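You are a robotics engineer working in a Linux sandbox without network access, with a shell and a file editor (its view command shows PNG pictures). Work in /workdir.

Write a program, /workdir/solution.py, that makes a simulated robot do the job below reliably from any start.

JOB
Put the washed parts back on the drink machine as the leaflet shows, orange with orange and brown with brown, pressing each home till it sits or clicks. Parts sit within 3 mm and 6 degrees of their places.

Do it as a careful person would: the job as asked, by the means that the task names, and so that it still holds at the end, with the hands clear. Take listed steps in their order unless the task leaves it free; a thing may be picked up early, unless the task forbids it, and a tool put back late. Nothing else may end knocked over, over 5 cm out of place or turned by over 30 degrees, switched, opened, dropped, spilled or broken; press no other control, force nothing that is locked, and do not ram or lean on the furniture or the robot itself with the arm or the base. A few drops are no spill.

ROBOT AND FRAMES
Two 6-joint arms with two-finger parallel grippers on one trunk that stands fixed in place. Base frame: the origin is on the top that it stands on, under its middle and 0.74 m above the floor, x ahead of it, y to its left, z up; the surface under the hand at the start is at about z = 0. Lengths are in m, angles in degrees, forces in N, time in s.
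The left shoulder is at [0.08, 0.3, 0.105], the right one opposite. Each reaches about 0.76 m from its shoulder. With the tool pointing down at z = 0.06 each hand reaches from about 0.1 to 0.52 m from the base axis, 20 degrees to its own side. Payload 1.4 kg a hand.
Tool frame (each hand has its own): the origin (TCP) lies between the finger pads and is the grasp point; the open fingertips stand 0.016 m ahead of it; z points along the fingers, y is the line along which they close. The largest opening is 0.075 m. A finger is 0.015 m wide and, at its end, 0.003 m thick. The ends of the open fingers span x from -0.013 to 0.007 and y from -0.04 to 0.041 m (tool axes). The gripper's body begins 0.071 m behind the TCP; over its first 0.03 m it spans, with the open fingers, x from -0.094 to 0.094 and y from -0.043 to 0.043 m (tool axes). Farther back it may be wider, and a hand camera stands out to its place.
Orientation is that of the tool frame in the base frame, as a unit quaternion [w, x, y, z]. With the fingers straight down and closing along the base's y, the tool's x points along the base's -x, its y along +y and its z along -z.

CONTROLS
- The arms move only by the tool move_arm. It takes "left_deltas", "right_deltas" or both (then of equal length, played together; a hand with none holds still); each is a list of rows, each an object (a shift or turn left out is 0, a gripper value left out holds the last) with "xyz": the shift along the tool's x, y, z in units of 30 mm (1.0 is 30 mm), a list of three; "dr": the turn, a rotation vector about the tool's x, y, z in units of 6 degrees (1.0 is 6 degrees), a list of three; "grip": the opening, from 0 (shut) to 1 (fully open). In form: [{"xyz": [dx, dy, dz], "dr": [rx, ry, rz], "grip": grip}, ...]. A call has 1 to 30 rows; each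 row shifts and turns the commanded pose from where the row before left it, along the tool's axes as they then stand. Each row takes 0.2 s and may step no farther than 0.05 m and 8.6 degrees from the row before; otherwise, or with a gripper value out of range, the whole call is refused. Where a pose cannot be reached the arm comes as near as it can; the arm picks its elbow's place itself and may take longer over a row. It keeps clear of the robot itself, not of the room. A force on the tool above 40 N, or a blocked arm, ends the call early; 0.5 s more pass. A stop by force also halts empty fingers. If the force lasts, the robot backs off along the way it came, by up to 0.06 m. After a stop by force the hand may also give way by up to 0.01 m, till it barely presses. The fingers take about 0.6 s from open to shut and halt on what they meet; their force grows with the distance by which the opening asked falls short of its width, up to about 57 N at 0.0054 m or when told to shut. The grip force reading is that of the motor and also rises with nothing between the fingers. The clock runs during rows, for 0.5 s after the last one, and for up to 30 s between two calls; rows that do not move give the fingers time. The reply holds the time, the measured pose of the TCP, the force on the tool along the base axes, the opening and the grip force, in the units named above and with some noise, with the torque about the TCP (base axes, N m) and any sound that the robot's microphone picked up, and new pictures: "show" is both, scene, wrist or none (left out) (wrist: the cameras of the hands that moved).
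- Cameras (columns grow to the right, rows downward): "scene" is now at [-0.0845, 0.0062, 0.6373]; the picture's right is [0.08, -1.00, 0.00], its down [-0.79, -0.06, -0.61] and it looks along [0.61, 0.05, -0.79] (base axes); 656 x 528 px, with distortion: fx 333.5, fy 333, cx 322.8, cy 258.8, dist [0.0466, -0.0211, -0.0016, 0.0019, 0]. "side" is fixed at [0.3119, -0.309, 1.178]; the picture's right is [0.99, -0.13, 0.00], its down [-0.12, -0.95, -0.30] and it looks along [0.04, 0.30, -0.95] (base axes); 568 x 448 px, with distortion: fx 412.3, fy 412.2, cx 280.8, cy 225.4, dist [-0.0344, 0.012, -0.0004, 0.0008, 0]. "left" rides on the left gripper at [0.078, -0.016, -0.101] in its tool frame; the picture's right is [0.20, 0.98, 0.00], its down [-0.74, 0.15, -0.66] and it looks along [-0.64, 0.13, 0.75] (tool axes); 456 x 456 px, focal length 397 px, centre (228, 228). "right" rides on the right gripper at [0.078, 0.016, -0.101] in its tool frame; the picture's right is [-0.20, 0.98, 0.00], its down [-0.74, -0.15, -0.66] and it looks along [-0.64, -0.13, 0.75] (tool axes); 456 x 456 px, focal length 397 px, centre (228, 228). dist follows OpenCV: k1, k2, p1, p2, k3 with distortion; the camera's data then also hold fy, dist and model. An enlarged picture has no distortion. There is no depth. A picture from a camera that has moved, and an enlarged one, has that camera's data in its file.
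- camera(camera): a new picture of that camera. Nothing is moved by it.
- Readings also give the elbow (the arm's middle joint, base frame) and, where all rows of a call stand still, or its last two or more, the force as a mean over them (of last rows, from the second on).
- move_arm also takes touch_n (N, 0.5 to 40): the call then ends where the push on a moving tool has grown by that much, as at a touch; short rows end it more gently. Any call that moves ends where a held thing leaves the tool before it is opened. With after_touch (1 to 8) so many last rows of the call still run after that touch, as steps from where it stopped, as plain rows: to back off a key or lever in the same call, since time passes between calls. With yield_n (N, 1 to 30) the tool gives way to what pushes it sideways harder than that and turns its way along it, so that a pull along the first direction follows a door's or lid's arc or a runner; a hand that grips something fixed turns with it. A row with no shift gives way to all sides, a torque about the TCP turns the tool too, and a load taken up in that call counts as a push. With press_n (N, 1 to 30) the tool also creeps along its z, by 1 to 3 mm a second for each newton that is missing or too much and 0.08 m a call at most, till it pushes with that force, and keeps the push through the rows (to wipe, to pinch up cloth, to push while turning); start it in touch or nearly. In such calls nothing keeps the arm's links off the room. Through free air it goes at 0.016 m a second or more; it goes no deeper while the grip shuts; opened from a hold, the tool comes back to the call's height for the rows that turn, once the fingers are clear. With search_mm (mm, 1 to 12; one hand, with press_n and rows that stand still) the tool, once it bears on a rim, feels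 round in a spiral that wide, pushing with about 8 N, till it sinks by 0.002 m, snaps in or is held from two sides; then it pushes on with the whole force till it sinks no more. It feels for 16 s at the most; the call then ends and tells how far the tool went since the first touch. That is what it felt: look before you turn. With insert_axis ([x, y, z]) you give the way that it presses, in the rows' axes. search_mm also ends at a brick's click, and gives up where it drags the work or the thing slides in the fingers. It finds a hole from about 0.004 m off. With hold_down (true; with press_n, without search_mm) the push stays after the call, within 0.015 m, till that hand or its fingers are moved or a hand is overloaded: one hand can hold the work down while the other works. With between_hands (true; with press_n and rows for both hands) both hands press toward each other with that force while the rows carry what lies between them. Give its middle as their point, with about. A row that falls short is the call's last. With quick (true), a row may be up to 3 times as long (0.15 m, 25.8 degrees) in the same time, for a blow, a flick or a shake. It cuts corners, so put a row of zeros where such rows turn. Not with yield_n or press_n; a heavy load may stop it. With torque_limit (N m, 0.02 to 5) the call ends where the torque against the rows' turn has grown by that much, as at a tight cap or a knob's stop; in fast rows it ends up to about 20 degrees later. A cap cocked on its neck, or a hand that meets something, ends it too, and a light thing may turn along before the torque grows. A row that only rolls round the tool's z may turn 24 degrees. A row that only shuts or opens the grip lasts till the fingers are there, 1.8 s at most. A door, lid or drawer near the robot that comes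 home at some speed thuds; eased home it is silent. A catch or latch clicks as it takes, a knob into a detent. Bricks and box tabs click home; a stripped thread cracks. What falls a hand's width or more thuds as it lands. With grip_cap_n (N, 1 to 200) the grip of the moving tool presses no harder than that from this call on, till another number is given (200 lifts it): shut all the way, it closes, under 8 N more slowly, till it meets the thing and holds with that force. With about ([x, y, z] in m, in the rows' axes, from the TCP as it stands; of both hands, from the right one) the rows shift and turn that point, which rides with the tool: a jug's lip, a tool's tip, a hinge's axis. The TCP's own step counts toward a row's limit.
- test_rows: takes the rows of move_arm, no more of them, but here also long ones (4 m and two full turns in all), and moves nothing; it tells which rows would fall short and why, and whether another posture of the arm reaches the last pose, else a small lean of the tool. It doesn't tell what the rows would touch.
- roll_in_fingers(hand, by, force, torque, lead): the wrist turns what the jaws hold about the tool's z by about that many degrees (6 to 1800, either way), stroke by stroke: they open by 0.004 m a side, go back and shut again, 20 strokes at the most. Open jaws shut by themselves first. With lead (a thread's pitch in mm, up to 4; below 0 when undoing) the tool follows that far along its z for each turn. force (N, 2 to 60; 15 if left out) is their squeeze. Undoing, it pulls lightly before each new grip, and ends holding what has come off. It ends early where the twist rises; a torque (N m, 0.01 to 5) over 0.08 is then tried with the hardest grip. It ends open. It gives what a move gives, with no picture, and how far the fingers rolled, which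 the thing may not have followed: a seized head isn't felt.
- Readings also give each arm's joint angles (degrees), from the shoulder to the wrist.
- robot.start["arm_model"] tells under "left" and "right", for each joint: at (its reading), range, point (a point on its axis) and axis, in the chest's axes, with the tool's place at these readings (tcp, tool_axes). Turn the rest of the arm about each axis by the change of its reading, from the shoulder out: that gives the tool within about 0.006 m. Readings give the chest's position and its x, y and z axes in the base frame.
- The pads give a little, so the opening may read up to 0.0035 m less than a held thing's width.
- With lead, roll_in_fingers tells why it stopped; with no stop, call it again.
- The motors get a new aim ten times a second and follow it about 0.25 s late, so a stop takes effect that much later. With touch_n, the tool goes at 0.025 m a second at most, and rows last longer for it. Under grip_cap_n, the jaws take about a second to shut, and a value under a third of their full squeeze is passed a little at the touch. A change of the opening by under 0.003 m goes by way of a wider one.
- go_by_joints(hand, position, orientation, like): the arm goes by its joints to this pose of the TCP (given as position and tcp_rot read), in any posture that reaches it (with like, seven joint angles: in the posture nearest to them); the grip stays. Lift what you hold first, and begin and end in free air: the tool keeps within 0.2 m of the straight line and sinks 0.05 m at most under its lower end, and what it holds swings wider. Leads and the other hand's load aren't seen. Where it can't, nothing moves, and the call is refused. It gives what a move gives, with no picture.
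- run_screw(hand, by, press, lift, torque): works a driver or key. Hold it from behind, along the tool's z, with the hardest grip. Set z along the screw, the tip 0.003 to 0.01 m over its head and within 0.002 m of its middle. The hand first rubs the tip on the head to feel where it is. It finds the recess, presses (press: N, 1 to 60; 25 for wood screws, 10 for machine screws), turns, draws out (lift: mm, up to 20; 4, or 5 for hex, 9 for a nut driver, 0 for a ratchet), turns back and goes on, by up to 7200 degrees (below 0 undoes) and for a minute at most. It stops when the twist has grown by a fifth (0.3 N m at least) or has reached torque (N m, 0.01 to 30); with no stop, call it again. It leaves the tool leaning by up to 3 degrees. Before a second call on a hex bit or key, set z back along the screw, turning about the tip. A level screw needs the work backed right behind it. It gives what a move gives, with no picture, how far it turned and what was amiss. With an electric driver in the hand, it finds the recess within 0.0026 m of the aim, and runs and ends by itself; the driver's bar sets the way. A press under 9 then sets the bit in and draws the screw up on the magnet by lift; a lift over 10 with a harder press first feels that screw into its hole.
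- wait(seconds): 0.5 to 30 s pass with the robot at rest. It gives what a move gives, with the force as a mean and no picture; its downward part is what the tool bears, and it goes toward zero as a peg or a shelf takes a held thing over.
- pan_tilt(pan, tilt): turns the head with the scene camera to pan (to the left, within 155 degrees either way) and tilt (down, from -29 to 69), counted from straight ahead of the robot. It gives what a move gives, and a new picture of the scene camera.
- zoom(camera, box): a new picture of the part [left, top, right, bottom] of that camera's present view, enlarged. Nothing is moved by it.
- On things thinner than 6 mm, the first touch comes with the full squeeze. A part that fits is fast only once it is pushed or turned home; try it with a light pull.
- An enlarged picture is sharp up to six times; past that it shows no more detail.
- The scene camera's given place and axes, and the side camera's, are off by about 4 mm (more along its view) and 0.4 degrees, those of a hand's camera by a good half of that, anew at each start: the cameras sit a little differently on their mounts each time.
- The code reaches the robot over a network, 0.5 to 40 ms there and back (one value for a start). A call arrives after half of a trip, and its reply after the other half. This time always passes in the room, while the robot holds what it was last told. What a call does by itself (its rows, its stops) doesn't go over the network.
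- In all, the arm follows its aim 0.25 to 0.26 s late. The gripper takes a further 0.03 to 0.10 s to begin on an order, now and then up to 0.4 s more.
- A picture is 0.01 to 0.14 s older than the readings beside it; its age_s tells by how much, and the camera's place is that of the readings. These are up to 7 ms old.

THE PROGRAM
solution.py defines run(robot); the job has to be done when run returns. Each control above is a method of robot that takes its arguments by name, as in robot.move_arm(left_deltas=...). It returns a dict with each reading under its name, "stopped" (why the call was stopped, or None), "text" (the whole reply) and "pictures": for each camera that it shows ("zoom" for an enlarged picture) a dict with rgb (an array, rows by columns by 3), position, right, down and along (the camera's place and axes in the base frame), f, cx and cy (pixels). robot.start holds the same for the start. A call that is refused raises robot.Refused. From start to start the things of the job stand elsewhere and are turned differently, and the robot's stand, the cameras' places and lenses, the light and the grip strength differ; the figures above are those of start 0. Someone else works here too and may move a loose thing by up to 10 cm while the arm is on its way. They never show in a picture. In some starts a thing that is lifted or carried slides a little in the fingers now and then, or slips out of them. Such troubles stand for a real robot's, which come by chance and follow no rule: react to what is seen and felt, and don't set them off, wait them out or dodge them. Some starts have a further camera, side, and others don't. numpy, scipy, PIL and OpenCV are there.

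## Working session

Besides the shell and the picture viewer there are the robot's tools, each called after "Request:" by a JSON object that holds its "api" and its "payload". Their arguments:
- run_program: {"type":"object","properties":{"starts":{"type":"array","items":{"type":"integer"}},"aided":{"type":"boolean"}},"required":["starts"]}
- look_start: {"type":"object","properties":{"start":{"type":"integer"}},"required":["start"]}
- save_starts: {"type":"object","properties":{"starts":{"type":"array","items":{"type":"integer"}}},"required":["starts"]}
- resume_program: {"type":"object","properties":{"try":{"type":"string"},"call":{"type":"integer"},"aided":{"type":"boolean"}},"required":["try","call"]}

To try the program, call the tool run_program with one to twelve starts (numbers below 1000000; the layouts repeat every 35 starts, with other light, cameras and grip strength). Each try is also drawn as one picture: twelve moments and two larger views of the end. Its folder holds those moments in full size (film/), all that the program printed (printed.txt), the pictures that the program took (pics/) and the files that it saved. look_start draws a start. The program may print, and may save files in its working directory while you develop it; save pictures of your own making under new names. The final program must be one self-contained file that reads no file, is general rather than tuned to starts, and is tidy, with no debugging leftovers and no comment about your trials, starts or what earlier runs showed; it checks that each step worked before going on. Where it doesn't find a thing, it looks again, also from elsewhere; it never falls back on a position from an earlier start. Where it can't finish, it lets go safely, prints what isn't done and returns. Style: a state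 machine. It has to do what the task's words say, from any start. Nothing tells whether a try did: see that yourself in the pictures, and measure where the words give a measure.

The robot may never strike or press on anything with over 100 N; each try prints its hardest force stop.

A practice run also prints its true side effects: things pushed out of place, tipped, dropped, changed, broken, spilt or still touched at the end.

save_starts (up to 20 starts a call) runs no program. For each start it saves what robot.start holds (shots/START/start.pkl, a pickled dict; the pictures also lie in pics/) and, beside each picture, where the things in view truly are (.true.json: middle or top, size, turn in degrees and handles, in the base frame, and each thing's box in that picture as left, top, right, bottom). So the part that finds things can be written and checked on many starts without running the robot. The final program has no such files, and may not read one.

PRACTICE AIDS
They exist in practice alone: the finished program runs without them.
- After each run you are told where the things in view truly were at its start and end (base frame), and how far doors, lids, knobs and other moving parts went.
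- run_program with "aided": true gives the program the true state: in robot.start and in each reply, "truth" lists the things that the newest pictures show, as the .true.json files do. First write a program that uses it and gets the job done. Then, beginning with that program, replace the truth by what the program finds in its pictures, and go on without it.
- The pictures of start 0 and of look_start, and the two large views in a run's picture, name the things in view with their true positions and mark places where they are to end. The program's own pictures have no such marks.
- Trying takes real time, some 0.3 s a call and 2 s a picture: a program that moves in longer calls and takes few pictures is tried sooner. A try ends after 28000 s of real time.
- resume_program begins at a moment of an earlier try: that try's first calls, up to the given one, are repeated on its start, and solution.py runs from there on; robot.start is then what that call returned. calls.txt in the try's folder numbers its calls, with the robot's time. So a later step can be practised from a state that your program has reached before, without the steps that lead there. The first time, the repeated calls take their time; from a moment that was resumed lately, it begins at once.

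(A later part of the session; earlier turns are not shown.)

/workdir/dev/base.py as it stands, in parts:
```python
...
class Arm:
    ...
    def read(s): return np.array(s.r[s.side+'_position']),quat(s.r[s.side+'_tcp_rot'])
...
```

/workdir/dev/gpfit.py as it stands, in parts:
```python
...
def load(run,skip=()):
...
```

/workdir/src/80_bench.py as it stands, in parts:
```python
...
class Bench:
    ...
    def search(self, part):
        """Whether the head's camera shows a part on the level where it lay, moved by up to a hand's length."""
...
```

```bash
cd /workdir && t() { ./lg $1 | awk -F'[][ ]' -v a=$2 -v b=$3 '$2>=a && $2<=b' | sed -e 's/^\[\([0-9]*\) [0-9]*s\]/\1/' -e 's/ hand \[[^]]*\]//' -e 's/subj \([0-9.]*\) \[[^]]*\] AT/s\1/' -e 's/ [0-9.]*s TRUE off/ T/' -e 's/ look//' -e 's/ yaw \([-0-9]*\)\.0 tilt / \1,/' | grep -v route | cut -c1-${4:-150}; }; declare -f t > /workdir/dev/t.sh; t 024_start9 595 680; t 024_start8 425 486
```

```text
595 == put_back left auger
595 SKIPPED ['left auger']
595 == plan right auger
595 == pick right auger grasp right 4.5 [-69 -3 12 3 164 22] False
596  r 0 {'hand': 'right', 'position': [0.2796995797326876, -0.1008002022167108, 0.25940000187489654], 'orientation': [0.3317131046530137, -0.45037763
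598 r 0.68 subj 0.62 [-0.1 -0.8 0 0 0 -0.7] T [-13 -156 -172] -91,0 ERR [-0.4 -1.3 -0.2] 
601 r 0.73 subj 0.53 [0 0 0 -0.1 -0.1 0.2] T [-13 -156 -172] -91,1 ERR [-0.6 -1.5 -0.2] 
601 == lift right auger
603 r 0.72 s0.46 [-16.8 -159.1 -142.8 -0.3 0.8 -1.8] T [-16 -158 -142] -91,1 ERR [-0.6 -1.5 -0.3] 
603 == carry right auger
604  l 0 {'hand': 'left', 'position': [0.28309984060282545, 0.20719998299770798, 0.25720005387375144], 'orientation': [0.3497641165199078, 0.417504872
606 l 0.59
610 r+ 0.69 s0.55 [-155 0.1 -2 -0.6 0.8 0.8] T [-155 0 -2] -89,2 ERR [0.1 -0.4 0.5] GONE ['right nozzl
610 == align right auger
615 r+ 0.71 s0.54 [-139.2 -1.5 0.2 0.2 0.9 -0.6] T [-140 -1 0] -90,1 ERR [0.8 -1.1 -0.3] GONE 
622 r+ 0.7 s0.53 [-140.2 -1.6 -0.2 -0.1 0.2 -0.3] T [-140 -1 0] -89,1 ERR [-0.2 -1.2 0.3] 
627 shifted right auger True 0.55 [0.2 0 -0.3 0 0.2 0 ] NOW [229 -8 195 0 0 0] T [-141 2 0] -89,1 ERR [0.7 -2.1 -1 ]
627 r+ 0.71 s0.57 [-140.3 0.3 -0.3 -0.1 0.2 -0.5] T [-141 2 0] -89,1 ERR [0.7 -2.3 -0.8] GONE ['l
627 == enter right auger
631 r+ 0.7 s0.53 [-132.2 -1.8 1 -0.2 -0.5 -0.4] T [-133 0 0] -89,1 ERR [0.8 -2.4 0.5] GONE ['
631 == press right auger
637 r+ 0.71 s0.61 [-18.5 -1.1 1.2 0.2 -0.1 -0.5] T [-19 0 0] -89,0 ERR [0.5 -1.5 0.7] 
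637 == release right auger
639 == shove right auger
643 r+ 0.7 s0.70 [-18.1 -0.9 0.4 0.2 -0.5 0.2] T [-19 0 0] -89,0 ERR [0.9 -1.3 0.9] 
650 == check right auger
653 shifted right auger True 0.39 [-5.4 3 1.2 -0.7 -1.1 3 ] NOW [362 -6 197 -1 -1 3] T [-8 0 0] -90,0 ERR [1.2 2.8 2 ]
653 r+ 0.7 s0.66 [-6.8 3.5 1.4 -0.7 -1.3 3.3] T [-8 0 0] -90,0 ERR [1.2 3.2 1.9] GONE ['left nozzle'] 
655 r 0.69
657 l 0.65
660 r+ 0.72 s0.57 [-7 3.2 0.5 -0.7 -0.5 3.1] T [-8 0 0] -90,0 ERR [1.1 2.9 1 ] 
660 TROUBLE Trouble('it does not sit in its place') ['check']
661 == recover right auger
662  r 0 {'hand': 'right', 'position': [0.2838999532656988, -0.13040000754141126, 0.25829999056237535], 'orientation': [0.339044903961969, -0.36633859
663 == shove right auger
667 r+ 0.7 s0.60 [-7 3.3 0.5 -0.7 -0.5 3.2] T [-8 0 0] -90,0 ERR [1.1 2.9 1 ] 
673 == check right auger
676 r+ 0.72 s0.66 [-6.1 -0.6 -0.1 0 -0.1 0.2] T [-7 -1 0] -90,0 ERR [0.9 0 0.4] GONE ['right nozzle'] 
678 r 0.69
679  l 0 {'hand': 'left', 'position': [0.2808999539487516, 0.17729995052511452, 0.25620001971204903], 'orientation': [0.3444847348530742, 0.4907077513
426 l+ 0.66 s0.58 [-141.3 1.5 -1.6 0 1.2 0.1] T [-141 2 -2] -90,1 ERR [-0.2 0.2 -0.1] GONE ['l
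430 shifted left auger True 0.57 [0 0.4 -0.6 0.1 0.5 0.4] NOW [227 89 194 0 2 0] T [-140 0 0] -90,1 ERR [0.5 0.8 -2.1]
430 l+ 0.65 s0.57 [-139.4 0.3 -1.3 -0.1 1.3 0.7] T [-140 0 0] -90,1 ERR [0.7 1 -1.8] GONE ['left n
437 l+ 0.67 s0.58 [-140.2 -0.1 1.3 -0.3 -0.7 0.4] T [-140 -1 2] -91,1 ERR [-0.1 1.5 -1.2] GONE [
437 == enter left auger
441 l+ 0.66 s0.53 [-130.7 -1.5 -0.7 0 0.5 -1.1] T [-131 -1 0] -91,1 ERR [0.4 0.2 -0.2] GONE ['lef
441 == press left auger
447 l+ 0.7 s0.55 [-21 0.5 -0.9 0 0.2 0 ] T [-22 0 0] -90,1 ERR [1.1 1 -1.4] 
447 == release left auger
449 == shove left auger
453 l+ 0.7 s0.71 [-21 0.2 0.1 0 -0.2 -0.4] T [-22 0 0] -90,0 ERR [1.2 0.6 0.6] GONE ['left nozzle', 'righ
460 == check left auger
463 shifted left auger True 0.36 [-6.7 -0.1 1.7 0.8 -1.7 -0.3] NOW [359 87 197 1 -1 -1] T [-7 0 0] -90,0 ERR [0.5 0.7 1.6]
463 l+ 0.71 s0.57 [-6.6 -0.3 1.3 0.8 -1.2 -0.4] T [-7 0 0] -90,0 ERR [0.5 0.1 1.8] GONE ['left n
465 l 0.64
467 r 0.67
470 l+ 0.72 s0.57 [-6.8 -0.4 1.2 0.8 -1.2 -0.3] T [-7 0 0] -90,0 ERR [0.3 0.1 1.7] GONE ['left nozzle'] 
470 TROUBLE Trouble('it does not sit in its place') ['check']
471 == recover left auger
472  l 0 {'hand': 'left', 'position': [0.2832997399510503, 0.2104001368362965, 0.2622000050714203], 'orientation': [0.3604595991408422, 0.409304991079
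473 == shove left auger
477 l+ 0.71 s0.58 [-6.9 -0.4 1.2 0.8 -1.2 -0.3] T [-7 0 0] -90,0 ERR [0.3 0 1.7] GONE ['left nozzle'] 
483 == check left auger
486 l+ 0.72 s0.62 [0.1 -0.6 0.1 0 -0.1 -1.1] T [-1 0 0] -90,7 ERR [1.2 -0.2 0.6] 
486 == plan right auger
486 == pick right auger grasp right 5.0 [-69 -3 12 3 164 22] False
```

```bash
cd /workdir && . dev/t.sh; for s in 1 2 3 4; do ./lg 023_start$s | awk '/== .* auger/{on=1} /== .*(chute|lid)/{on=0} on' | grep -E "== (shove|check)|inspect|heard" | sed -e 's/.*== \([a-z]*\) \([lr]\).*/\1-\2/' -e 's/.*AT \(\[[^]]*\]\).*/\1/' -e 's/.*heard: \([a-z]*\).*/<\1>/' | tr '\n' ' '; echo; done
for s in 5 6 7 8 9 10 11 12; do ./lg 024_start$s | awk '/== check .* auger/{on=1;next} on&&/look.*TRUE/{print;on=0}' | sed -e 's/.*TRUE off \[\([-0-9]*\) .*/\1/' | tr '\n' ' '; ./lg 024_start$s | grep "== pick .* auger" | sed 's/.*grasp//' | tr '\n' ' '; echo; done
python3 - <<'EOF'
import cv2,numpy as np
d='runs/024_start9/'
ims=[cv2.imread(d+f) for f in ('p642zoom.png','p659zoom.png','p658right.png')]
ims=[cv2.resize((255*(i/255)**.7).astype('uint8')[::-1,::-1],None,fx=1.4,fy=1.4,interpolation=cv2.INTER_CUBIC) for i in ims]
cv2.imwrite('/tmp/a.png',np.hstack(ims))
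EOF
```

```text
shove-l <pop> check-l [0.4 0.3 -0.9 0 -0.6 0.1] shove-r <pop> <snap> 
shove-r <pop> check-r [3.4 -0.5 2.1 0 -1.3 0.1] 
shove-r <pop> check-r [0.1 -0.6 2.9 -0.7 -2.1 0.9] 
-4 0 -7 -8 -7 -7 -7 -7  left 3.6 [-70 3 11 -5 149 -20] False  right 5.0 [-68 -3 11 2 169 22] False 
-7 -7 -8 -7 -1 -7 -7 -7  left 3.3 [-70 3 11 -5 149 -20] False  right 4.2 [-69 -3 12 3 164 22] False 
-8 -8 -8 -1 -7 -7 -8 -7 -7 -7  left 3.4 [-70 3 11 -5 149 -20] False  right 4.6 [-69 -3 12 3 164 22] False 
-7 -1 -8 -7 -7 0  left 3.2 [-70 3 11 -5 149 -20] False  right 5.0 [-69 -3 12 3 164 22] False 
-7 -7 -7 -7 -7 -7 -8 -7 -7 -7 -7 -7  left 3.3 [-70 3 11 -5 149 -20] False  right 4.5 [-69 -3 12 3 164 22] False 
-7 -7 -7 -7 -7 -7 -7 -8 -7 -7 -7 -1  left 3.3 [-70 3 11 -5 149 -20] False  right 5.4 [-69 -3 12 3 164 22] False 
-7 -7 -7 -7 0 -7 -1  left 3.3 [-70 3 11 -5 149 -20] False  right 4.0 [-69 -3 12 4 159 21] False  right 4.2 [-69 -3 12 4 159 21] False 
-7 -1 -8 -8 -8 -8 -8 -8  left 3.2 [-70 3 11 -5 149 -20] False  right 4.4 [-69 -3 12 3 164 22] False 
```

View /tmp/a.png

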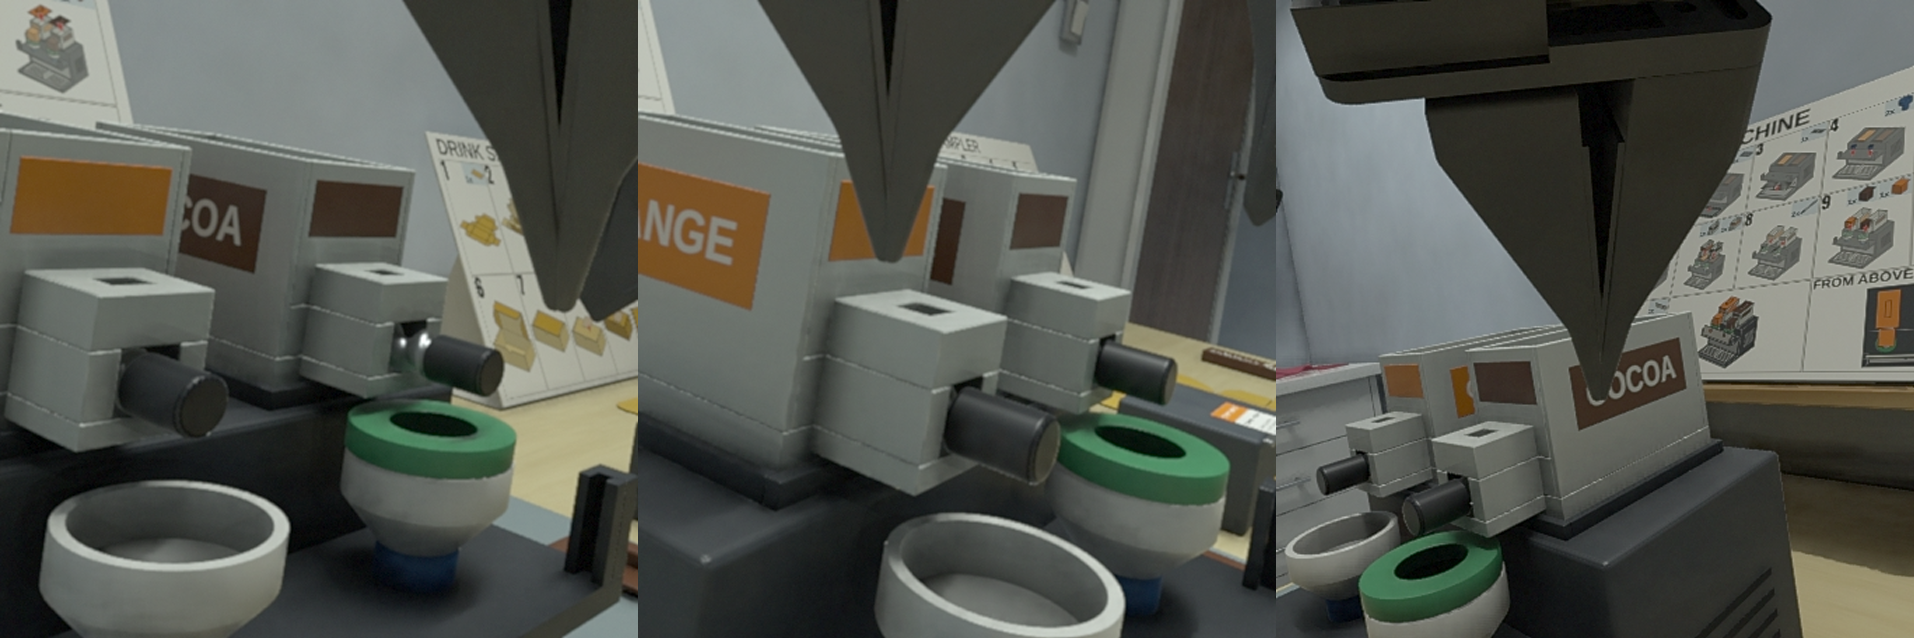

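```bash
cd /workdir && cat > dev/t.sh <<'EOF'
t() { ./lg $1 | awk -F'[][ ]' -v a=$2 -v b=$3 '$2>=a && $2<=b' | grep -vE "route|'orientation'" | sed -e 's/^\[\([0-9]*\) [0-9]*s\]/\1/' -e 's/ hand \[[^]]*\]//' -e 's/subj \([0-9.]*\) \[[^]]*\] AT/s\1/' -e 's/ [0-9.]*s TRUE off/ T/' -e 's/ look//' -e 's/ yaw \([-0-9]*\)\.0 tilt / \1,/' -e "s/Trouble//" -e "s/'//g" | cut -c1-${4:-150}; }
EOF
. dev/t.sh; t 024_start7 74 100; echo; t 024_start10 122 140; echo; t 024_start9 77 125; echo; t 024_start9 276 290;  echo; t 024_start6 164 190; echo; t 024_start10 216 245; echo; t 024_start11 704 725
```

```text
74 l+ 0.58 s0.68 [-0.3 0.2 0.5 0.1 -0.2 0 ] T [0 1 0] -90,0 ERR [-0.5 -0.8 0.2] 
74 == plan grille
74 == pick grille grasp right 9.7 [-38 0 24 0 165 0] [100 120 0 0 0 90]
76 r 0.38 subj 0.35 [2.3 0.6 0 0 0 -0.2] T [287 -331 -10] -83,0 ERR [13.9 36.5 -0.8] GONE [right canister] 
76 TROUBLE (it is not where it was) [pick]
77 == recover grille
80 == search grille
84 found 0.66 like 0.81 [445 -247 9 0 0 7]
84 search right canister True 0.00 [5.9 0 1.1 0 0 0.1] NOW [445 -247 9 0 0 7] T [60 -238 -164] -83,0 ERR [5.8 -1.3 1.1]
85 search grille False 0.00 [0 0 0 0 0 0] NOW [581 -253 8 0 0 7] T [287 -331 -10] -83,0 ERR [11.8 35.7 -0.8]
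88 found 0.34 like 1.00 [470 -243 61 113 132 14]
88 found 0.43 like 0.98 [529 -281 57 28 -173 -16]
93 found 0.45 like 0.98 [462 -178 62 112 135 16]
93 found 0.31 like 0.92 [527 -178 62 29 -176 -17]
93 found 0.47 like 0.98 [502 -175 62 122 -116 -9]
94 found 0.40 like 0.70 [485 -360 0 0 0 97]
94 found 0.41 like 0.60 [569 -340 24 174 2 -1]
94 found 0.72 like 0.80 [531 -344 22 113 139 13]
94 found 0.74 like 0.92 [559 -347 8 -120 -134 2]
94 found 0.49 like 0.54 [486 -348 23 131 -123 -8]
94 search_all grille True 0.15 [-34.5 -92 -0.1 -127.7 -126.6 1.6] NOW [559 -347 8 -120 -134 2] T [287 -331 -10] -83,0 ERR [-9.9 -59 -21.4]
94 == plan grille
94 TROUBLE (no grip reaches it) [plan, grasp]
95 == recover grille
98 == search grille

122 l+ 0.76 s0.74 [-1 -0.1 0.7 0 -0.1 0.1] T [0 0 0] -90,0 ERR [-1.2 -0.1 0.4] 
122 == plan grille
122 == pick grille grasp right 9.1 [-5 0 24 0 165 0] [100 120 0 0 0 90]
124 r 0.42 subj 0.40 [2.5 -0.3 0 0 0 -0.1] T [194 -302 -10] -90,0 ERR [2.4 -0.4 -0.7] GONE [right canister] 
124 TROUBLE (it is not where it was) [pick]
125 == recover grille
128 == search grille
132 found 0.73 like 0.79 [331 -243 7 0 0 0]
132 search right canister True 0.00 [0.7 -0.4 -0.8 0 0 0 ] NOW [331 -243 7 0 0 0] T [-44 -231 -164] -90,0 ERR [0.4 -0.2 -0.8]
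133 search grille False 0.00 [0 0 0 0 0 0] NOW [471 -264 8 0 0 0] T [194 -302 -10] -90,0 ERR [-0.1 -0.1 -0.7]
134 found 0.57 like 1.00 [478 -268 0 -1 -1 1]
134 found 0.80 like 1.00 [468 -263 15 -179 -2 -2]
134 found 0.73 like 1.00 [459 -273 26 -2 180 2]
134 found 0.54 like 1.00 [467 -217 16 -9 179 9]
134 search_all grille True 0.45 [-4.7 1.3 6.5 -179.1 -1.2 -2.4] NOW [468 -263 15 -179 -2 -2] T [194 -302 -10] -90,0 ERR [-2 1.1 -14.8]
134 == plan grille
134 TROUBLE (no grip reaches it) [plan, grasp]
135 == recover grille
138 == search grille

77 l+ 0.73 s0.73 [-1.1 -0.5 0.4 0.1 0.2 0.1] T [0 -1 0] -90,0 ERR [-1.2 0.5 0.1] 
77 == plan grille
77 == pick grille grasp right 9.0 [-5 0 24 0 165 0] [100 120 0 0 0 90]
79 r 0.49 subj 0.37 [1.1 0.4 0 0 0 -0.3] T [214 -302 -10] -91,0 ERR [1 -0.1 -0.8] 
82 r 0.41 subj 0.32 [0.3 1.4 0.1 -0.1 0 0.4] T [214 -302 -10] -91,0 ERR [1.2 1.2 -0.7] GONE [right canister] 
82 == lift grille
84 r 0.46 subj 0.52 [-0.2 -0.1 -0.5 0.6 -0.1 0.1] T [210 -302 14] -91,2 ERR [0.6 1.6 0.1] GONE [right canister] 
84 == set_down grille
87 TROUBLE (it slipped out of the fingers) [set_down, go, travel, send, call]
88 == recover grille
90 == search grille
94 found 0.74 like 0.72 [351 -269 8 0 0 0]
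94 search right canister True 0.00 [-0.3 -0.2 0 0 0 -0.1] NOW [351 -269 8 0 0 0] T [-27 -259 -164] -90,0 ERR [-0.1 -0.9 -0.4]
95 search grille False 0.00 [0 0 0 0 0 0] NOW [495 -262 8 0 0 -1] T [-180 72 -18] 0,0 ERR [395 -374.1 7.2]
96 found 0.49 like 0.76 [101 113 -1 3 -2 89]
96 found 0.38 like 0.50 [71 158 13 175 -1 1]
96 found 0.28 like 0.32 [137 167 26 -2 170 11]
96 found 0.42 like 0.61 [94 121 17 124 -122 -16]
97 found 0.36 like 0.50 [69 114 -3 2 -1 90]
97 found 0.33 like 0.51 [70 157 19 173 -1 -4]
97 found 0.30 like 0.76 [-44 21 21 114 129 11]
97 found 0.27 like 0.47 [71 149 16 -2 177 11]
98 found 0.37 like 0.57 [70 114 -3 2 -1 90]
98 found 0.37 like 0.50 [71 158 16 174 -1 1]
98 found 0.36 like 0.56 [69 169 23 -4 175 19]
98 found 0.27 like 0.32 [35 112 14 124 -123 -13]
99 found 0.41 like 0.73 [268 168 8 1 -7 0]
99 found 0.46 like 0.83 [258 255 27 174 0 3]
99 found 0.47 like 0.96 [263 262 12 5 -174 -8]
100 found 0.34 like 0.49 [-34 14 521 168 -1 -1]
100 found 0.44 like 0.62 [71 16 520 121 121 13]
100 found 0.38 like 0.61 [-34 -37 520 -1 178 19]
101 found 0.37 like 0.55 [62 269 61 170 -2 6]
101 found 0.43 like 0.59 [62 278 62 2 -179 -14]
102 found 0.34 like 0.47 [-34 -12 519 170 -1 2]
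102 found 0.41 like 0.68 [72 28 520 121 120 12]
102 found 0.30 like 0.36 [-34 -12 520 1 -179 -15]
102 found 0.26 like 0.44 [42 -50 523 25 -175 -18]
103 found 0.39 like 0.61 [-34 15 521 167 -1 -1]
103 found 0.32 like 0.60 [-18 -30 520 121 128 9]
103 found 0.39 like 0.68 [-34 -47 520 0 177 16]
103 found 0.25 like 0.43 [42 -51 521 23 -177 -17]
103 found 0.28 like 0.49 [36 26 520 117 -124 -11]
104 found 0.32 like 0.79 [42 -11 465 174 -9 3]
105 found 0.38 like 0.63 [68 285 28 179 -1 4]
105 found 0.45 like 0.65 [69 292 19 2 -177 -15]
106 found 0.35 like 0.49 [-34 8 521 167 -1 1]
106 found 0.31 like 0.62 [-32 -30 523 115 131 18]
106 found 0.33 like 0.42 [-34 -12 520 1 -179 -16]
106 found 0.28 like 0.51 [30 27 521 116 -126 -9]
107 found 0.29 like 0.43 [46 243 154 174 -2 6]
107 found 0.30 like 0.43 [44 247 162 2 -177 -15]
108 found 0.34 like 0.76 [17 66 520 169 -7 0]
108 found 0.32 like 0.66 [-19 -30 519 121 125 9]
108 found 0.30 like 0.63 [16 -12 519 4 -177 -10]
109 found 0.29 like 0.29 [-28 -65 395 0 179 11]
110 found 0.36 like 0.49 [-34 -12 518 169 -1 3]
110 found 0.29 like 0.55 [25 26 519 128 115 14]
110 found 0.37 like 0.80 [-34 -60 519 0 177 18]
110 found 0.27 like 0.47 [43 -52 521 22 -177 -16]
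110 found 0.29 like 0.53 [34 26 520 115 -126 -9]
111 found 0.45 like 0.82 [263 254 17 -10 -9 -2]
111 found 0.46 like 0.93 [264 258 16 175 0 2]
111 found 0.51 like 0.91 [256 258 25 4 -173 -6]
111 search_all grille True 0.00 [137.4 -157.1 2.8 -122.4 -127.8 -11.2] NOW [256 258 25 4 -173 -6] T [-180 72 -18] 0,0 ERR [153.6 146.2 3.4]
111 == plan grille
111 TROUBLE (no grip reaches it) [plan, grasp]
112 == recover grille
114 == search grille
118 found 0.57 like 0.91 [256 260 25 4 -173 -6]
118 search grille True 0.00 [0 2.2 0 0 0 -0.1] NOW [256 260 25 4 -173 -6] T [-180 72 -18] 0,0 ERR [153.5 148.5 3.5]
118 == plan grille
118 TROUBLE (no grip reaches it) [plan, grasp]
119 == recover grille
121 == search grille
125 found 0.53 like 0.90 [256 258 25 4 -173 -6]
125 search grille True 0.56 [0.3 -2.5 -0.3 0 0 0.1] NOW [256 258 25 4 -173 -6] T [-180 72 -18] 0,0 ERR [153.4 146 3.7]
125 == plan grille
125 TROUBLE (no grip reaches it) [plan, grasp]

276 r+ 0.7 s0.65 [0 -0.2 0.3 0.2 -0.3 0 ] T [0 0 1] -165,0 ERR [-0.2 0 -0.3] 
276 == plan left trap
276 TROUBLE (no grip reaches it) [plan, grasp]
277 == recover left trap
280 == search left trap
284 found 0.63 like 0.84 [271 212 8 0 0 2]
284 search left trap True 0.00 [0 0 0 0 0 1.1] NOW [271 212 8 0 0 2] T [-23 120 -152] -89,0 ERR [0.4 0.7 -0.8]
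284 == plan left trap
284 TROUBLE (no grip reaches it) [plan, grasp]
285 == recover left trap
288 == search left trap

164 r+ 0.69 s0.62 [0.3 0.4 0.2 -0.1 -0.2 -0.3] T [1 2 2] -90,0 ERR [-0.4 -1.1 -1.3] 
164 == plan left nozzle
164 == pick left nozzle grasp left 4.3 [0 -7 39 -104 104 38] False
167 l 0.65 subj 0.59 [0 1.4 0 0 0 0 ] T [-25 277 -95] -91,0 ERR [-0.5 1.8 0 ] 
170 l 0.73 subj 0.74 [-1 0.1 0 0 -0.2 0.3] T [-26 277 -95] -91,0 ERR [-0.6 1.9 0 ] 
170 == lift left nozzle
172 l 0.63 subj 0.63 [0.5 -0.8 -0.1 -1.2 -0.3 0 ] T [-27 277 -62] -91,0 ERR [0 1.6 -0.4] 
172 == carry left nozzle
174 r 0.7
175  l 19 t 350.2 F [-4.8, 4.0, -3.4] w 24.5/52 left hand out of reach, approached as far as the arm can: row 3 (row 3: joint 4 at its end (1 is at th
175 TROUBLE (the pose is out of reach) [carry, go, travel, send, call]
176 == recover left nozzle
177 l 0.73 subj 0.66 [-0.1 -0.1 0 -0.1 0 0 ] T [-17 251 9] -88,3 ERR [-0.3 -0.3 0.4] 
177 == carry left nozzle
180 r 0.7
182  l 14 t 356.3 F [0.0, 1.8, -2.8] w 24.5/52 left hand out of reach, approached as far as the arm can: row 1 (row 1: joint 4 at its end (1 is at the
182 TROUBLE (the pose is out of reach) [carry, go, travel, send, call]
183 == recover left nozzle
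184 l 0.73 subj 0.66 [0 0 0 0 0 0] T [-17 251 9] -88,3 ERR [-0.3 -0.7 0.9] 
184 == carry left nozzle
187 r 0.7
189  l 14 t 362.4 F [0.0, 0.5, -2.0] w 24.5/52 left hand out of reach, approached as far as the arm can: row 1 (row 1: joint 4 at its end (1 is at the
189 TROUBLE (the pose is out of reach) [carry, go, travel, send, call]
190 == recover left nozzle

216 l+ 0.73 s0.71 [0 0.2 1.1 0 -0.2 0 ] T [0 0 1] 166,0 ERR [-0.1 0.2 0.1] 
216 == plan right nozzle
216 == pick right nozzle grasp right 4.9 [-2 -6 39 -94 122 25] False
219 r 0.52 subj 0.46 [-0.3 0.1 0 0 0 -0.4] T [-98 -288 -95] -90,0 ERR [-0.4 0.2 -0.1] GONE [right chute, right lid] 
219 TROUBLE (it is not where it was) [pick]
220 == recover right nozzle
223 == search right nozzle
227 found 0.69 like 0.69 [193 -374 7 0 0 1]
227 search right chute True 0.00 [0.4 -1.6 -0.6 0 0 0.3] NOW [193 -374 7 0 0 1] T [-112 -361 -170] -90,0 ERR [0.6 -1.5 -1.1]
228 found 0.76 like 0.58 [191 -301 9 0 0 3]
228 search right nozzle True 0.00 [-0.1 -0.4 0 0 0 2.9] NOW [191 -301 9 0 0 3] T [-98 -288 -95] -90,0 ERR [0 -0.9 -0.1]
228 == plan right nozzle
228 == pick right nozzle grasp right 5.1 [-2 6 39 94 122 -25] False
231 r 0.67 subj 0.32 [0.2 0.2 -0.2 0 0 0 ] T [-98 -288 -95] -90,0 ERR [0.3 -0.8 -0.3] GONE [right funnel] 
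234 r 0.67 subj 0.34 [-1 0.7 0.8 0 0 0.1] T [-98 -288 -95] -90,1 ERR [-0.5 -0.3 0.5] 
234 == lift right nozzle
236 r 0.65 subj 0.59 [1.3 0.1 0.2 0 -0.6 0 ] T [-98 -288 -60] -90,1 ERR [0.2 -0.1 0.3] 
236 == carry right nozzle
238 l 0.67
239  r 18 t 439.8 F [-1.9, -4.8, -2.7] w 25.9/57 right hand out of reach, approached as far as the arm can: row 3 (row 3: joint 4 at its end (1 is at 
239 TROUBLE (the pose is out of reach) [carry, go, travel, send, call]
240 == recover right nozzle
241 r 0.78 subj 0.64 [0.1 0.3 -0.1 0.4 0.1 0 ] T [-69 -253 -12] -87,1 ERR [0.9 -0.6 0.2] GONE [right funnel] 
241 == carry right nozzle
244 l 0.66

704 l+ 0.76 s0.67 [-0.2 -0.4 1.7 0 -0.1 -0.2] T [0 0 2] -90,0 ERR [0.1 0.1 0.1] 
704 == plan right chute
704 == pick right chute grasp right 5.5 [-14 0 30 0 140 0] False
707 r 0.78 subj 0.45 [-0.9 -0.4 0 0 0 0.2] T [-33 -371 -170] -94,0 ERR [-2.5 -0.6 -0.8] 
708  r 9 t 1202.0 F [-0.3, 1.3, 3.3] w 57.2/0 right hand out of reach, approached as far as the arm can: row 2 (row 2: the arm would meet the robots b
708 TROUBLE (the pose is out of reach) [pick, travel, send, call]
709 == recover right chute
712 == search right chute
716 found 0.64 like 0.96 [424 -358 7 0 0 -4]
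716 search right lid True 0.00 [0.7 -1.3 -0.3 0 0 0.1] NOW [424 -358 7 0 0 -4] T [15 405 -238] -90,0 ERR [11.2 -755.4 -1.5]
717 found 0.82 like 0.76 [278 -380 7 0 0 -4]
717 search right chute True 0.00 [-0.1 -1 -0.3 0 0 0.4] NOW [278 -380 7 0 0 -4] T [-33 -371 -170] -94,0 ERR [-1.6 -1.5 -1.1]
717 == plan right chute
717 == pick right chute grasp right 5.4 [-14 0 30 0 140 0] False
720 r 0.73 subj 0.51 [1.1 -0.6 -1 0 0 -0.2] T [-33 -371 -170] -94,0 ERR [-0.9 -1.7 -2.1] 
721  r 9 t 1219.7 F [-1.6, -3.3, 3.5] w 57.3/0 right hand out of reach, approached as far as the arm can: row 2 (row 2: the arm would meet the robots 
721 TROUBLE (the pose is out of reach) [pick, travel, send, call]
722 == recover right chute
725 == search right chute
```

```bash
cd /workdir && grep -h "out of reach, app" runs/024_start*/log.txt | sed -e 's/.*as the arm can: //' | cut -c1-220 | sed 's/row [0-9]*//g' | sort | uniq -c | sort -rn | head; python3 - <<'EOF'
import cv2,numpy as np
a=cv2.imread('runs/024_start7/v076.jpg');b=cv2.imread('runs/024_start7/p085zoom.png');c=cv2.imread('runs/024_start10/p133zoom.png');d=cv2.imread('runs/024_start9/p096zoom.png');e=cv2.imread('runs/024_start10/v124.jpg');f=cv2.imread('runs/024_start10/v219.jpg')
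r=lambda i:cv2.resize(i,(int(i.shape[1]*528/i.shape[0]),528))
top=np.hstack([b,c,d]);bot=np.hstack([r(a),r(e),r(f)]);bot=np.pad(bot,((0,0),(0,top.shape[1]-bot.shape[1]),(0,0)))
cv2.imwrite('/tmp/a.png',np.vstack([top,bot]))
EOF
sed -n 1,129p src/50_kinematics.py
```

```text
      4  (: joint 4 at its end (1 is at the shoulder); short by 0.026 m and 1.0 degrees)
      2  (: the arm would meet the robot's body; short by 0.01 m and 0.0 degrees)
      2  (: the arm would meet the robot's body; short by 0.009 m and 1.0 degrees)
      2  (: the arm would meet the robot's body; short by 0.009 m and 0.0 degrees)
      2  (: the arm would meet the robot's body; short by 0.008 m and 0.0 degrees)
      2  (: joint 4 at its end (1 is at the shoulder); short by 0.03 m and 1.0 degrees)
      2  (: joint 4 at its end (1 is at the shoulder); short by 0.023 m and 1.0 degrees)
      1  (: the arm would meet the robot's body; short by 0.013 m and 1.0 degrees)
      1  (: the arm would meet the robot's body; short by 0.012 m and 1.0 degrees)
      1  (: the arm would meet the robot's body; short by 0.011 m and 1.0 degrees)
# --------------------------------------------------------------------------
# Kinematics of an arm, and the room that it takes
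# --------------------------------------------------------------------------

UPPER_ARM, FOREARM, FOREARM_DROP, WRIST = 264.0, 245.0, 60.0, 74.1
TOOL = shift(44.0, 0, 166.3)
JOINTS = [0, 1, 3, 4, 5, 6]


def turns(axis, angles):
    """Poses that turn about one axis (0, 1 or 2) by each of the angles."""
    result = np.tile(np.eye(4), (*np.shape(angles), 1, 1))
    i, j = (axis + 1) % 3, (axis + 2) % 3
    result[..., i, i] = result[..., j, j] = np.cos(angles)
    result[..., j, i], result[..., i, j] = np.sin(angles), -np.sin(angles)
    return result


class Chain:
    """Joint angles (rad) to poses and back, for one set or many at a time."""

    def __init__(self, start, name, side):
        model = start["arm_model"][name]
        points = np.array(model["point"]) + start["chest position"]
        self.side = side
        self.base = pose(None, [*points[0, :2], points[1, 2]])
        self.shoulder = np.linalg.norm(points[1, :2] - points[0, :2])
        self.limits = np.array(model["range"])[JOINTS].T * DEG

    def links(self, q):
        """The frames just past each joint, and the tool's."""
        q = np.moveaxis(q, -1, 0)
        frames = [self.base @ turns(2, -self.side * q[0])]
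        for offset, axis, angle in ((shift(self.shoulder / MM), 1, q[1]), (shift(z=UPPER_ARM), 1, q[2]),
                                    (shift(-FOREARM_DROP, 0, FOREARM), 1, q[3]),
                                    (shift(z=WRIST), 0, self.side * (np.pi / 2 - q[4])),
                                    (np.eye(4), 2, -self.side * q[5])):
            frames.append(frames[-1] @ offset @ turns(axis, angle))
        return frames + [frames[-1] @ TOOL]

    def tool(self, q):
        return self.links(q)[-1]

    def screws(self, frames):
        """The motion of all that lies past each joint as it turns, in the base's axes."""
        return np.stack([sign * adjoint(frame)[..., 3 + axis] for frame, axis, sign
                         in zip(frames, (2, 1, 1, 1, 0, 2), (-self.side, 1, 1, 1, -self.side, -self.side))], -1)

    def jacobian(self, q):
        """The tool's motion, in its own axes, for each joint's."""
        frames = self.links(q)
        return adjoint(inverse(frames[-1])) @ self.screws(frames)

    def joints(self, tool):
        """The angles for a pose of the tool; not a number where it is too far."""
        wrist = inverse(self.base) @ tool @ inverse(TOOL)
        azimuth = np.arctan2(wrist[..., 1, 3], wrist[..., 0, 3])
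        wrist = turns(2, -azimuth) @ wrist
        pitch = np.arctan2(wrist[..., 0, 2], wrist[..., 2, 2]) % (2 * np.pi)
        out = (wrist[..., 0, 3] - self.shoulder) / MM - WRIST * np.sin(pitch)
        up = wrist[..., 2, 3] / MM - WRIST * np.cos(pitch)
        lower = np.hypot(FOREARM, FOREARM_DROP)
        with np.errstate(invalid="ignore"):
            bend = np.arccos((out ** 2 + up ** 2 - UPPER_ARM ** 2 - lower ** 2) / (2 * UPPER_ARM * lower))
        shoulder = np.arctan2(out, up) - np.arctan2(lower * np.sin(bend), UPPER_ARM + lower * np.cos(bend))
        elbow = bend + np.arctan2(FOREARM_DROP, FOREARM)
        return np.stack([-self.side * azimuth, shoulder, elbow, pitch - shoulder - elbow,
                         np.pi / 2 + self.side * np.arcsin(np.clip(wrist[..., 1, 2], -1, 1)),
                         -self.side * np.arctan2(wrist[..., 1, 0], wrist[..., 1, 1])], -1)

    def leeway(self, q):
        """Degrees left before a joint's end, the stretched elbow or the wrist's dead point."""
        low, high = self.limits + np.array([[0, 0, 30, 0, 15, 0], [0, 0, -15, 0, -15, 0]]) * DEG
        return np.nan_to_num(np.minimum(q - low, high - q).min(-1) / DEG, nan=-90.0)


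def beads(a, b, count):
    """Spheres (x, y, z, radius) in a row, from mm to m."""
    return np.linspace(a, b, count) * MM


def finger_beads(s, opening):
    rows = []
    for x, y, count in (((-12, -31, -68), (0, 0.3, 2.7), 5), ((-12, -31, -68), (3, 7, 25), 6),
                        ((6, 6, 7), (0, 0.3, 2.7), 5), ((6, 6, 7), (3, 7, 25), 6), ((-3, -12, -30), (3, 7, 25), 4)):
        path = np.c_[x, y, (16, -13, -57), np.zeros(3)]
        rows += [beads(path[0], path[1], count), beads(path[1], path[2], count + 1)[1:]]
    rows += [beads((-82, y, -65, 7), (1, y, -65, 7), 7) for y in (6, 19)]
    return (np.vstack(rows) + [0, opening / 2, 0, 0]) * [1, s, 1, 1]


def hand_beads(mount, opening):
    camera = (*carry(mount, [0, 0, -11 * MM]) / MM, 19)
    palm = [(-82, -32), (-82, 32), (-4, 32), (-4, -32)]
    return np.vstack([*(finger_beads(s, opening) for s in SIDES),
                      *(beads((*a, -84, 13), (*b, -84, 13), 6)[1:] for a, b in zip(palm, palm[1:] + palm[:1])),
                      beads((-44, 0, -110, 30), (-44, 0, -180, 30), 4), beads((-80, 0, -108, 20), camera, 2),
                      beads((-15, 0, -128, 7), (*camera[:3], 7), 9)])


LINK_BEADS = {1: beads((0, 0, 0, 45), (0, 0, UPPER_ARM, 42), 8),
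              2: np.vstack([beads((-45, 0, 40, 42), (-FOREARM_DROP, 0, FOREARM, 40), 7)]),
              3: np.vstack([beads((-55, 0, 0, 40), (-55, 0, WRIST, 42), 3)])}


def place_beads(frames, spheres):
    centres = carry_each(frames, spheres[:, :3])
    return np.concatenate([centres, np.broadcast_to(spheres[:, 3:], (*centres.shape[:-1], 1))], -1)


def clearance(spheres, bodies, enough=36 * MM):
    """The least gap (m) between each set of spheres and the bodies, up to what is enough."""
    flat = spheres.reshape(-1, 4)
    gaps = np.full(len(flat), enough)
    reach = flat[:, 3:] + enough + max((body.berth for body in bodies), default=0)
    low, high = (flat[:, :3] - reach).min(0, initial=FAR), (flat[:, :3] + reach).max(0, initial=-FAR)
    for body in bodies:
        place, shape = body.world, body.shape
        if (abs(carry(place, shape.middle) - (low + high) / 2)
                > (abs(place[:3, :3]) @ (shape.high - shape.low) + high - low) / 2).any():
            continue
        local = carry(inverse(place), flat[:, :3])
        radii = flat[:, 3] + body.berth
        near = np.flatnonzero(np.maximum(shape.low - local, local - shape.high).max(1) - radii < gaps)
        if len(near):
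            gaps[near] = np.minimum(gaps[near], shape.distance(local[near]) - radii[near])
    return gaps.reshape(spheres.shape[:-1]).min(-1)
```

View /tmp/a.png

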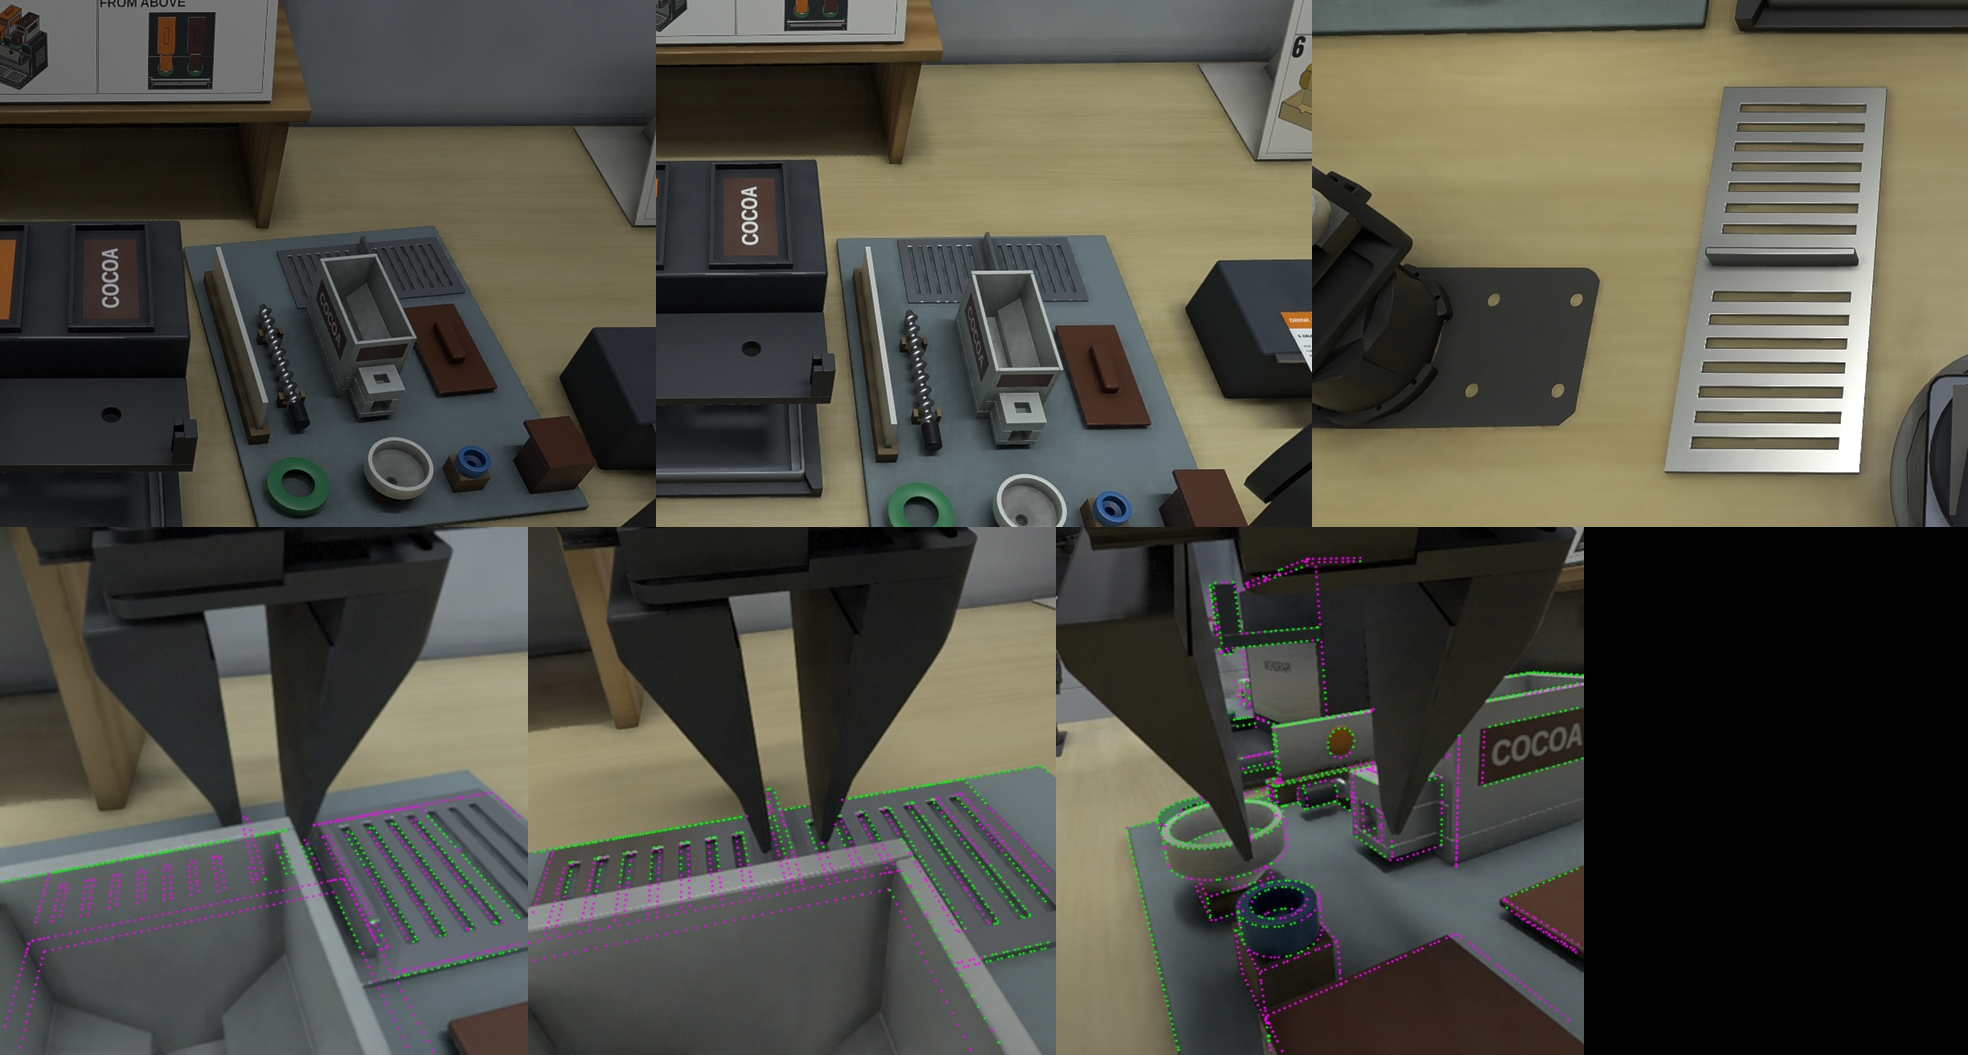

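```bash
cd /workdir && cat > dev/moves.py <<'EOF'
"""truth events in aided runs: jumps of things that are not the present subject, and drops"""
import sys,glob,pickle,re,numpy as np
for d in sorted(glob.glob('/workdir/runs/%s*/'%sys.argv[1])):
    C=pickle.load(open(d+'calls.pkl','rb'))['calls'];log=open(d+'log.txt').read()
    states=[(int(m[1]),m[2],m[3]) for m in re.finditer(r'\[(\d+) \d+s\] == (\w+) ((?:left |right )?\w*)',log)]
    known=[];out=[]
    for name,kw,r in C:
        T=r.get('truth') or [];T=T['things'] if isinstance(T,dict) else T;n=r.get('n',0)
        st=[s for s in states if s[0]<n][-1:] or [(0,'start','')];st=st[0]
        for t in T:
            c=np.array(t['centre']);same=[k for k in known if k['name']==t['name']]
            k=min(same,key=lambda k:np.linalg.norm(k['c']-c),default=None)
            if k is None or (np.linalg.norm(k['c']-c)>.15 and len(same)<2 and not re.search('pan|grille|orange|cocoa',t['name']) and c[2]<.05): known.append(dict(name=t['name'],c=c,n=n,r=r));continue
            if np.linalg.norm(k['c']-c)>.006 and abs(k['c'][2]-c[2])<.003 and c[2]<.05 and st[1] not in('lift','set_down','align','enter','press','release','shove','check','put_back'):
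                out.append('%s by %s calls %d-%d t%.0f in %s %s L%s R%s'%(t['name'],((c-k['c'])*1e3).round()[:2],k['n'],n,r['time'],st[1],st[2],np.round(r.get('left_position',[]),2),np.round(r.get('right_position',[]),2)))
            k.update(c=c,n=n)
    print(d.split('/')[-2],*out[:6],sep='\n   ')
EOF
python3 dev/moves.py 024; . dev/t.sh; t 024_start10 30 62 170; t 024_start11 566 590 170
```

```text
024_start10
   steam trap by [ -3. -43.] calls 325-326 t560 in pick left trap L[0.29 0.23 0.04] R[ 0.19 -0.14  0.22]
024_start11
   steam trap by [ 18. -25.] calls 238-239 t442 in pick right funnel L[0.28 0.09 0.19] R[ 0.28 -0.25  0.05]
024_start12
   orange canister by [ 6. 30.] calls 1-2 t4 in survey pan L[0.15 0.47 0.19] R[ 0.4  -0.29  0.12]
   drip pan by [6. 0.] calls 34-35 t77 in pick pan L[0.52 0.25 0.03] R[ 0.14 -0.47  0.2 ]
024_start5
   steam trap by [19. 24.] calls 370-371 t652 in pick left trap L[0.23 0.23 0.05] R[ 0.27 -0.01  0.2 ]
024_start6
024_start7
   drip pan by [ 2. -8.] calls 28-29 t64 in carry pan L[ 0.1  -0.03  0.04] R[ 0.19 -0.2   0.15]
   drip grille by [-12. -38.] calls 74-75 t145 in pick grille L[0.17 0.04 0.05] R[ 0.55 -0.27  0.06]
024_start8
024_start9
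   cocoa canister by [ -3. -30.] calls 3-4 t8 in survey pan L[0.15 0.47 0.19] R[ 0.15 -0.47  0.19]
30 found 0.60 like 0.99 [567 296 7 0 0 -3]
30 search pan True 0.00 [-2.8 0.3 -0.6 0 0 -1.1] NOW [567 296 7 0 0 -3] T [289 256 0] -93,0 ERR [0.7 1.3 -0.9]
30 == plan pan
30 == pick pan grasp left 6.5 [-46 -55 22 116 116 -21] False
32 l 0.56 subj 0.58 [-0.1 0.5 0.2 0 0 -0.4] T [289 256 0] -93,0 ERR [0.7 2.3 -0.8] 
34 TROUBLE (the fingers did not close on it) [pick]
35 == recover pan
37 == search pan
41 found 0.68 like 0.83 [430 309 8 0 0 -2]
41 search left canister True 0.00 [0.3 -0.1 -0.4 0 0 -0.1] NOW [430 309 8 0 0 -2] T [56 220 -164] -92,0 ERR [-0.4 0.2 -0.1]
42 found 0.58 like 0.98 [563 294 8 0 0 -4]
42 search pan True 0.00 [-3.6 -1.7 0.6 0 0 -1.3] NOW [563 294 8 0 0 -4] T [287 255 0] -94,0 ERR [-0.9 0.8 -0.3]
42 == plan pan
42 == pick pan grasp left 10.3 [-46 -37 20 127 127 0] [140 30 0 0 0 0]
45 l 0.47 subj 0.42 [1.5 1.3 -0.7 0 0 0.7] T [287 255 0] -94,0 ERR [0.8 1.8 -1 ] GONE [left canister] 
48 shifted pan True 0.36 [6.6 -1.5 -1.3 0 0 0.5] NOW [571 293 5 0 0 -2] T [288 256 0] -93,0 ERR [5.7 -1.7 -2.9]
48 l 0.6 subj 0.43 [7 -1.3 -2.7 -0.5 -0.6 0.8] T [288 256 0] -93,0 ERR [6.1 -1.4 -3.7] 
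48 == lift pan
49  l 6 t 106.0 F [5.6, -1.5, 1.8] w 0.0/44 stopped in row 5 (left hand): the held thing left the tool; the commanded pose is now the measured one
49 TROUBLE (stopped in row 5 (left hand): the held thing left the tool; the commanded pose is now the measured one) [lift, glide, travel, send, call]
50 == recover pan
52 == search pan
56 found 0.59 like 0.99 [564 295 8 0 0 -3]
56 search pan True 0.00 [-0.4 -0.2 0.6 0 0 0.4] NOW [564 295 8 0 0 -3] T [288 256 0] -93,0 ERR [-0.6 0.6 -0.4]
56 == plan pan
56 == pick pan grasp left 9.7 [-46 -37 20 127 127 0] [140 30 0 0 0 0]
59 l 0.49 subj 0.37 [0.5 0.3 -0.3 0 0 0.2] T [288 256 0] -93,0 ERR [0 0.9 -0.7] GONE [left canister] 
62 l 0.59 subj 0.47 [0.4 0 -0.3 0 0 0.4] T [286 257 0] -92,0 ERR [2.4 -0.1 -1 ] 
62 == lift pan
567 l 0.63
568  r 16 t 963.4 F [0.4, 0.7, 3.8] w 0.0/45 stopped in row 11 (right hand): the held thing left the tool; the commanded pose is now the measured one
568 TROUBLE (stopped in row 11 (right hand): the held thing left the tool; the commanded pose is now the measured one) [carry, go, travel, send, call]
569 == recover right auger
571 == search right auger
575 found 0.53 like 0.87 [320 -156 23 0 0 3]
575 search right auger True 0.00 [-113.2 23 -0.1 0 0 7.8] NOW [320 -156 23 0 0 3] T [-50 -153 -180] 89,135 ERR [-3.7 5.3 6.8]
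575 == plan right auger
575 == pick right auger grasp right 4.2 [-69 -3 12 4 159 21] False
577 shifted right auger True 0.27 [-1 -5 -2.2 0 0 -3.2] NOW [319 -161 21 0 0 0] T [-50 -153 -180] 89,135 ERR [-5 -0.3 5.1]
577 r 0.5 subj 0.53 [-0.4 -5 -2.6 0 0 -3.1] T [-50 -153 -180] 89,135 ERR [-3.8 0.2 4.2] GONE [panel] 
580 r 0.58 subj 0.35 [-0.2 -0.3 0.2 -0.4 -0.2 1.4] T [-50 -153 -180] 89,136 ERR [-4 -0.1 4.4] 
580 == lift right auger
582 r 0.56 s0.56 [-56.7 -154.9 -145.5 -0.5 0.6 0.9] T [-53 -156 -150] 88,137 ERR [-3.9 0.9 5 ] 
582 == carry right auger
584 l 0.63
588 r+ 0.66 s0.56 [-153.8 -1.7 -7.7 -0.5 0.5 0.3] T [-153 -4 -8] 88,137 ERR [-0.9 2.1 0.8] 
588 == align right auger
```

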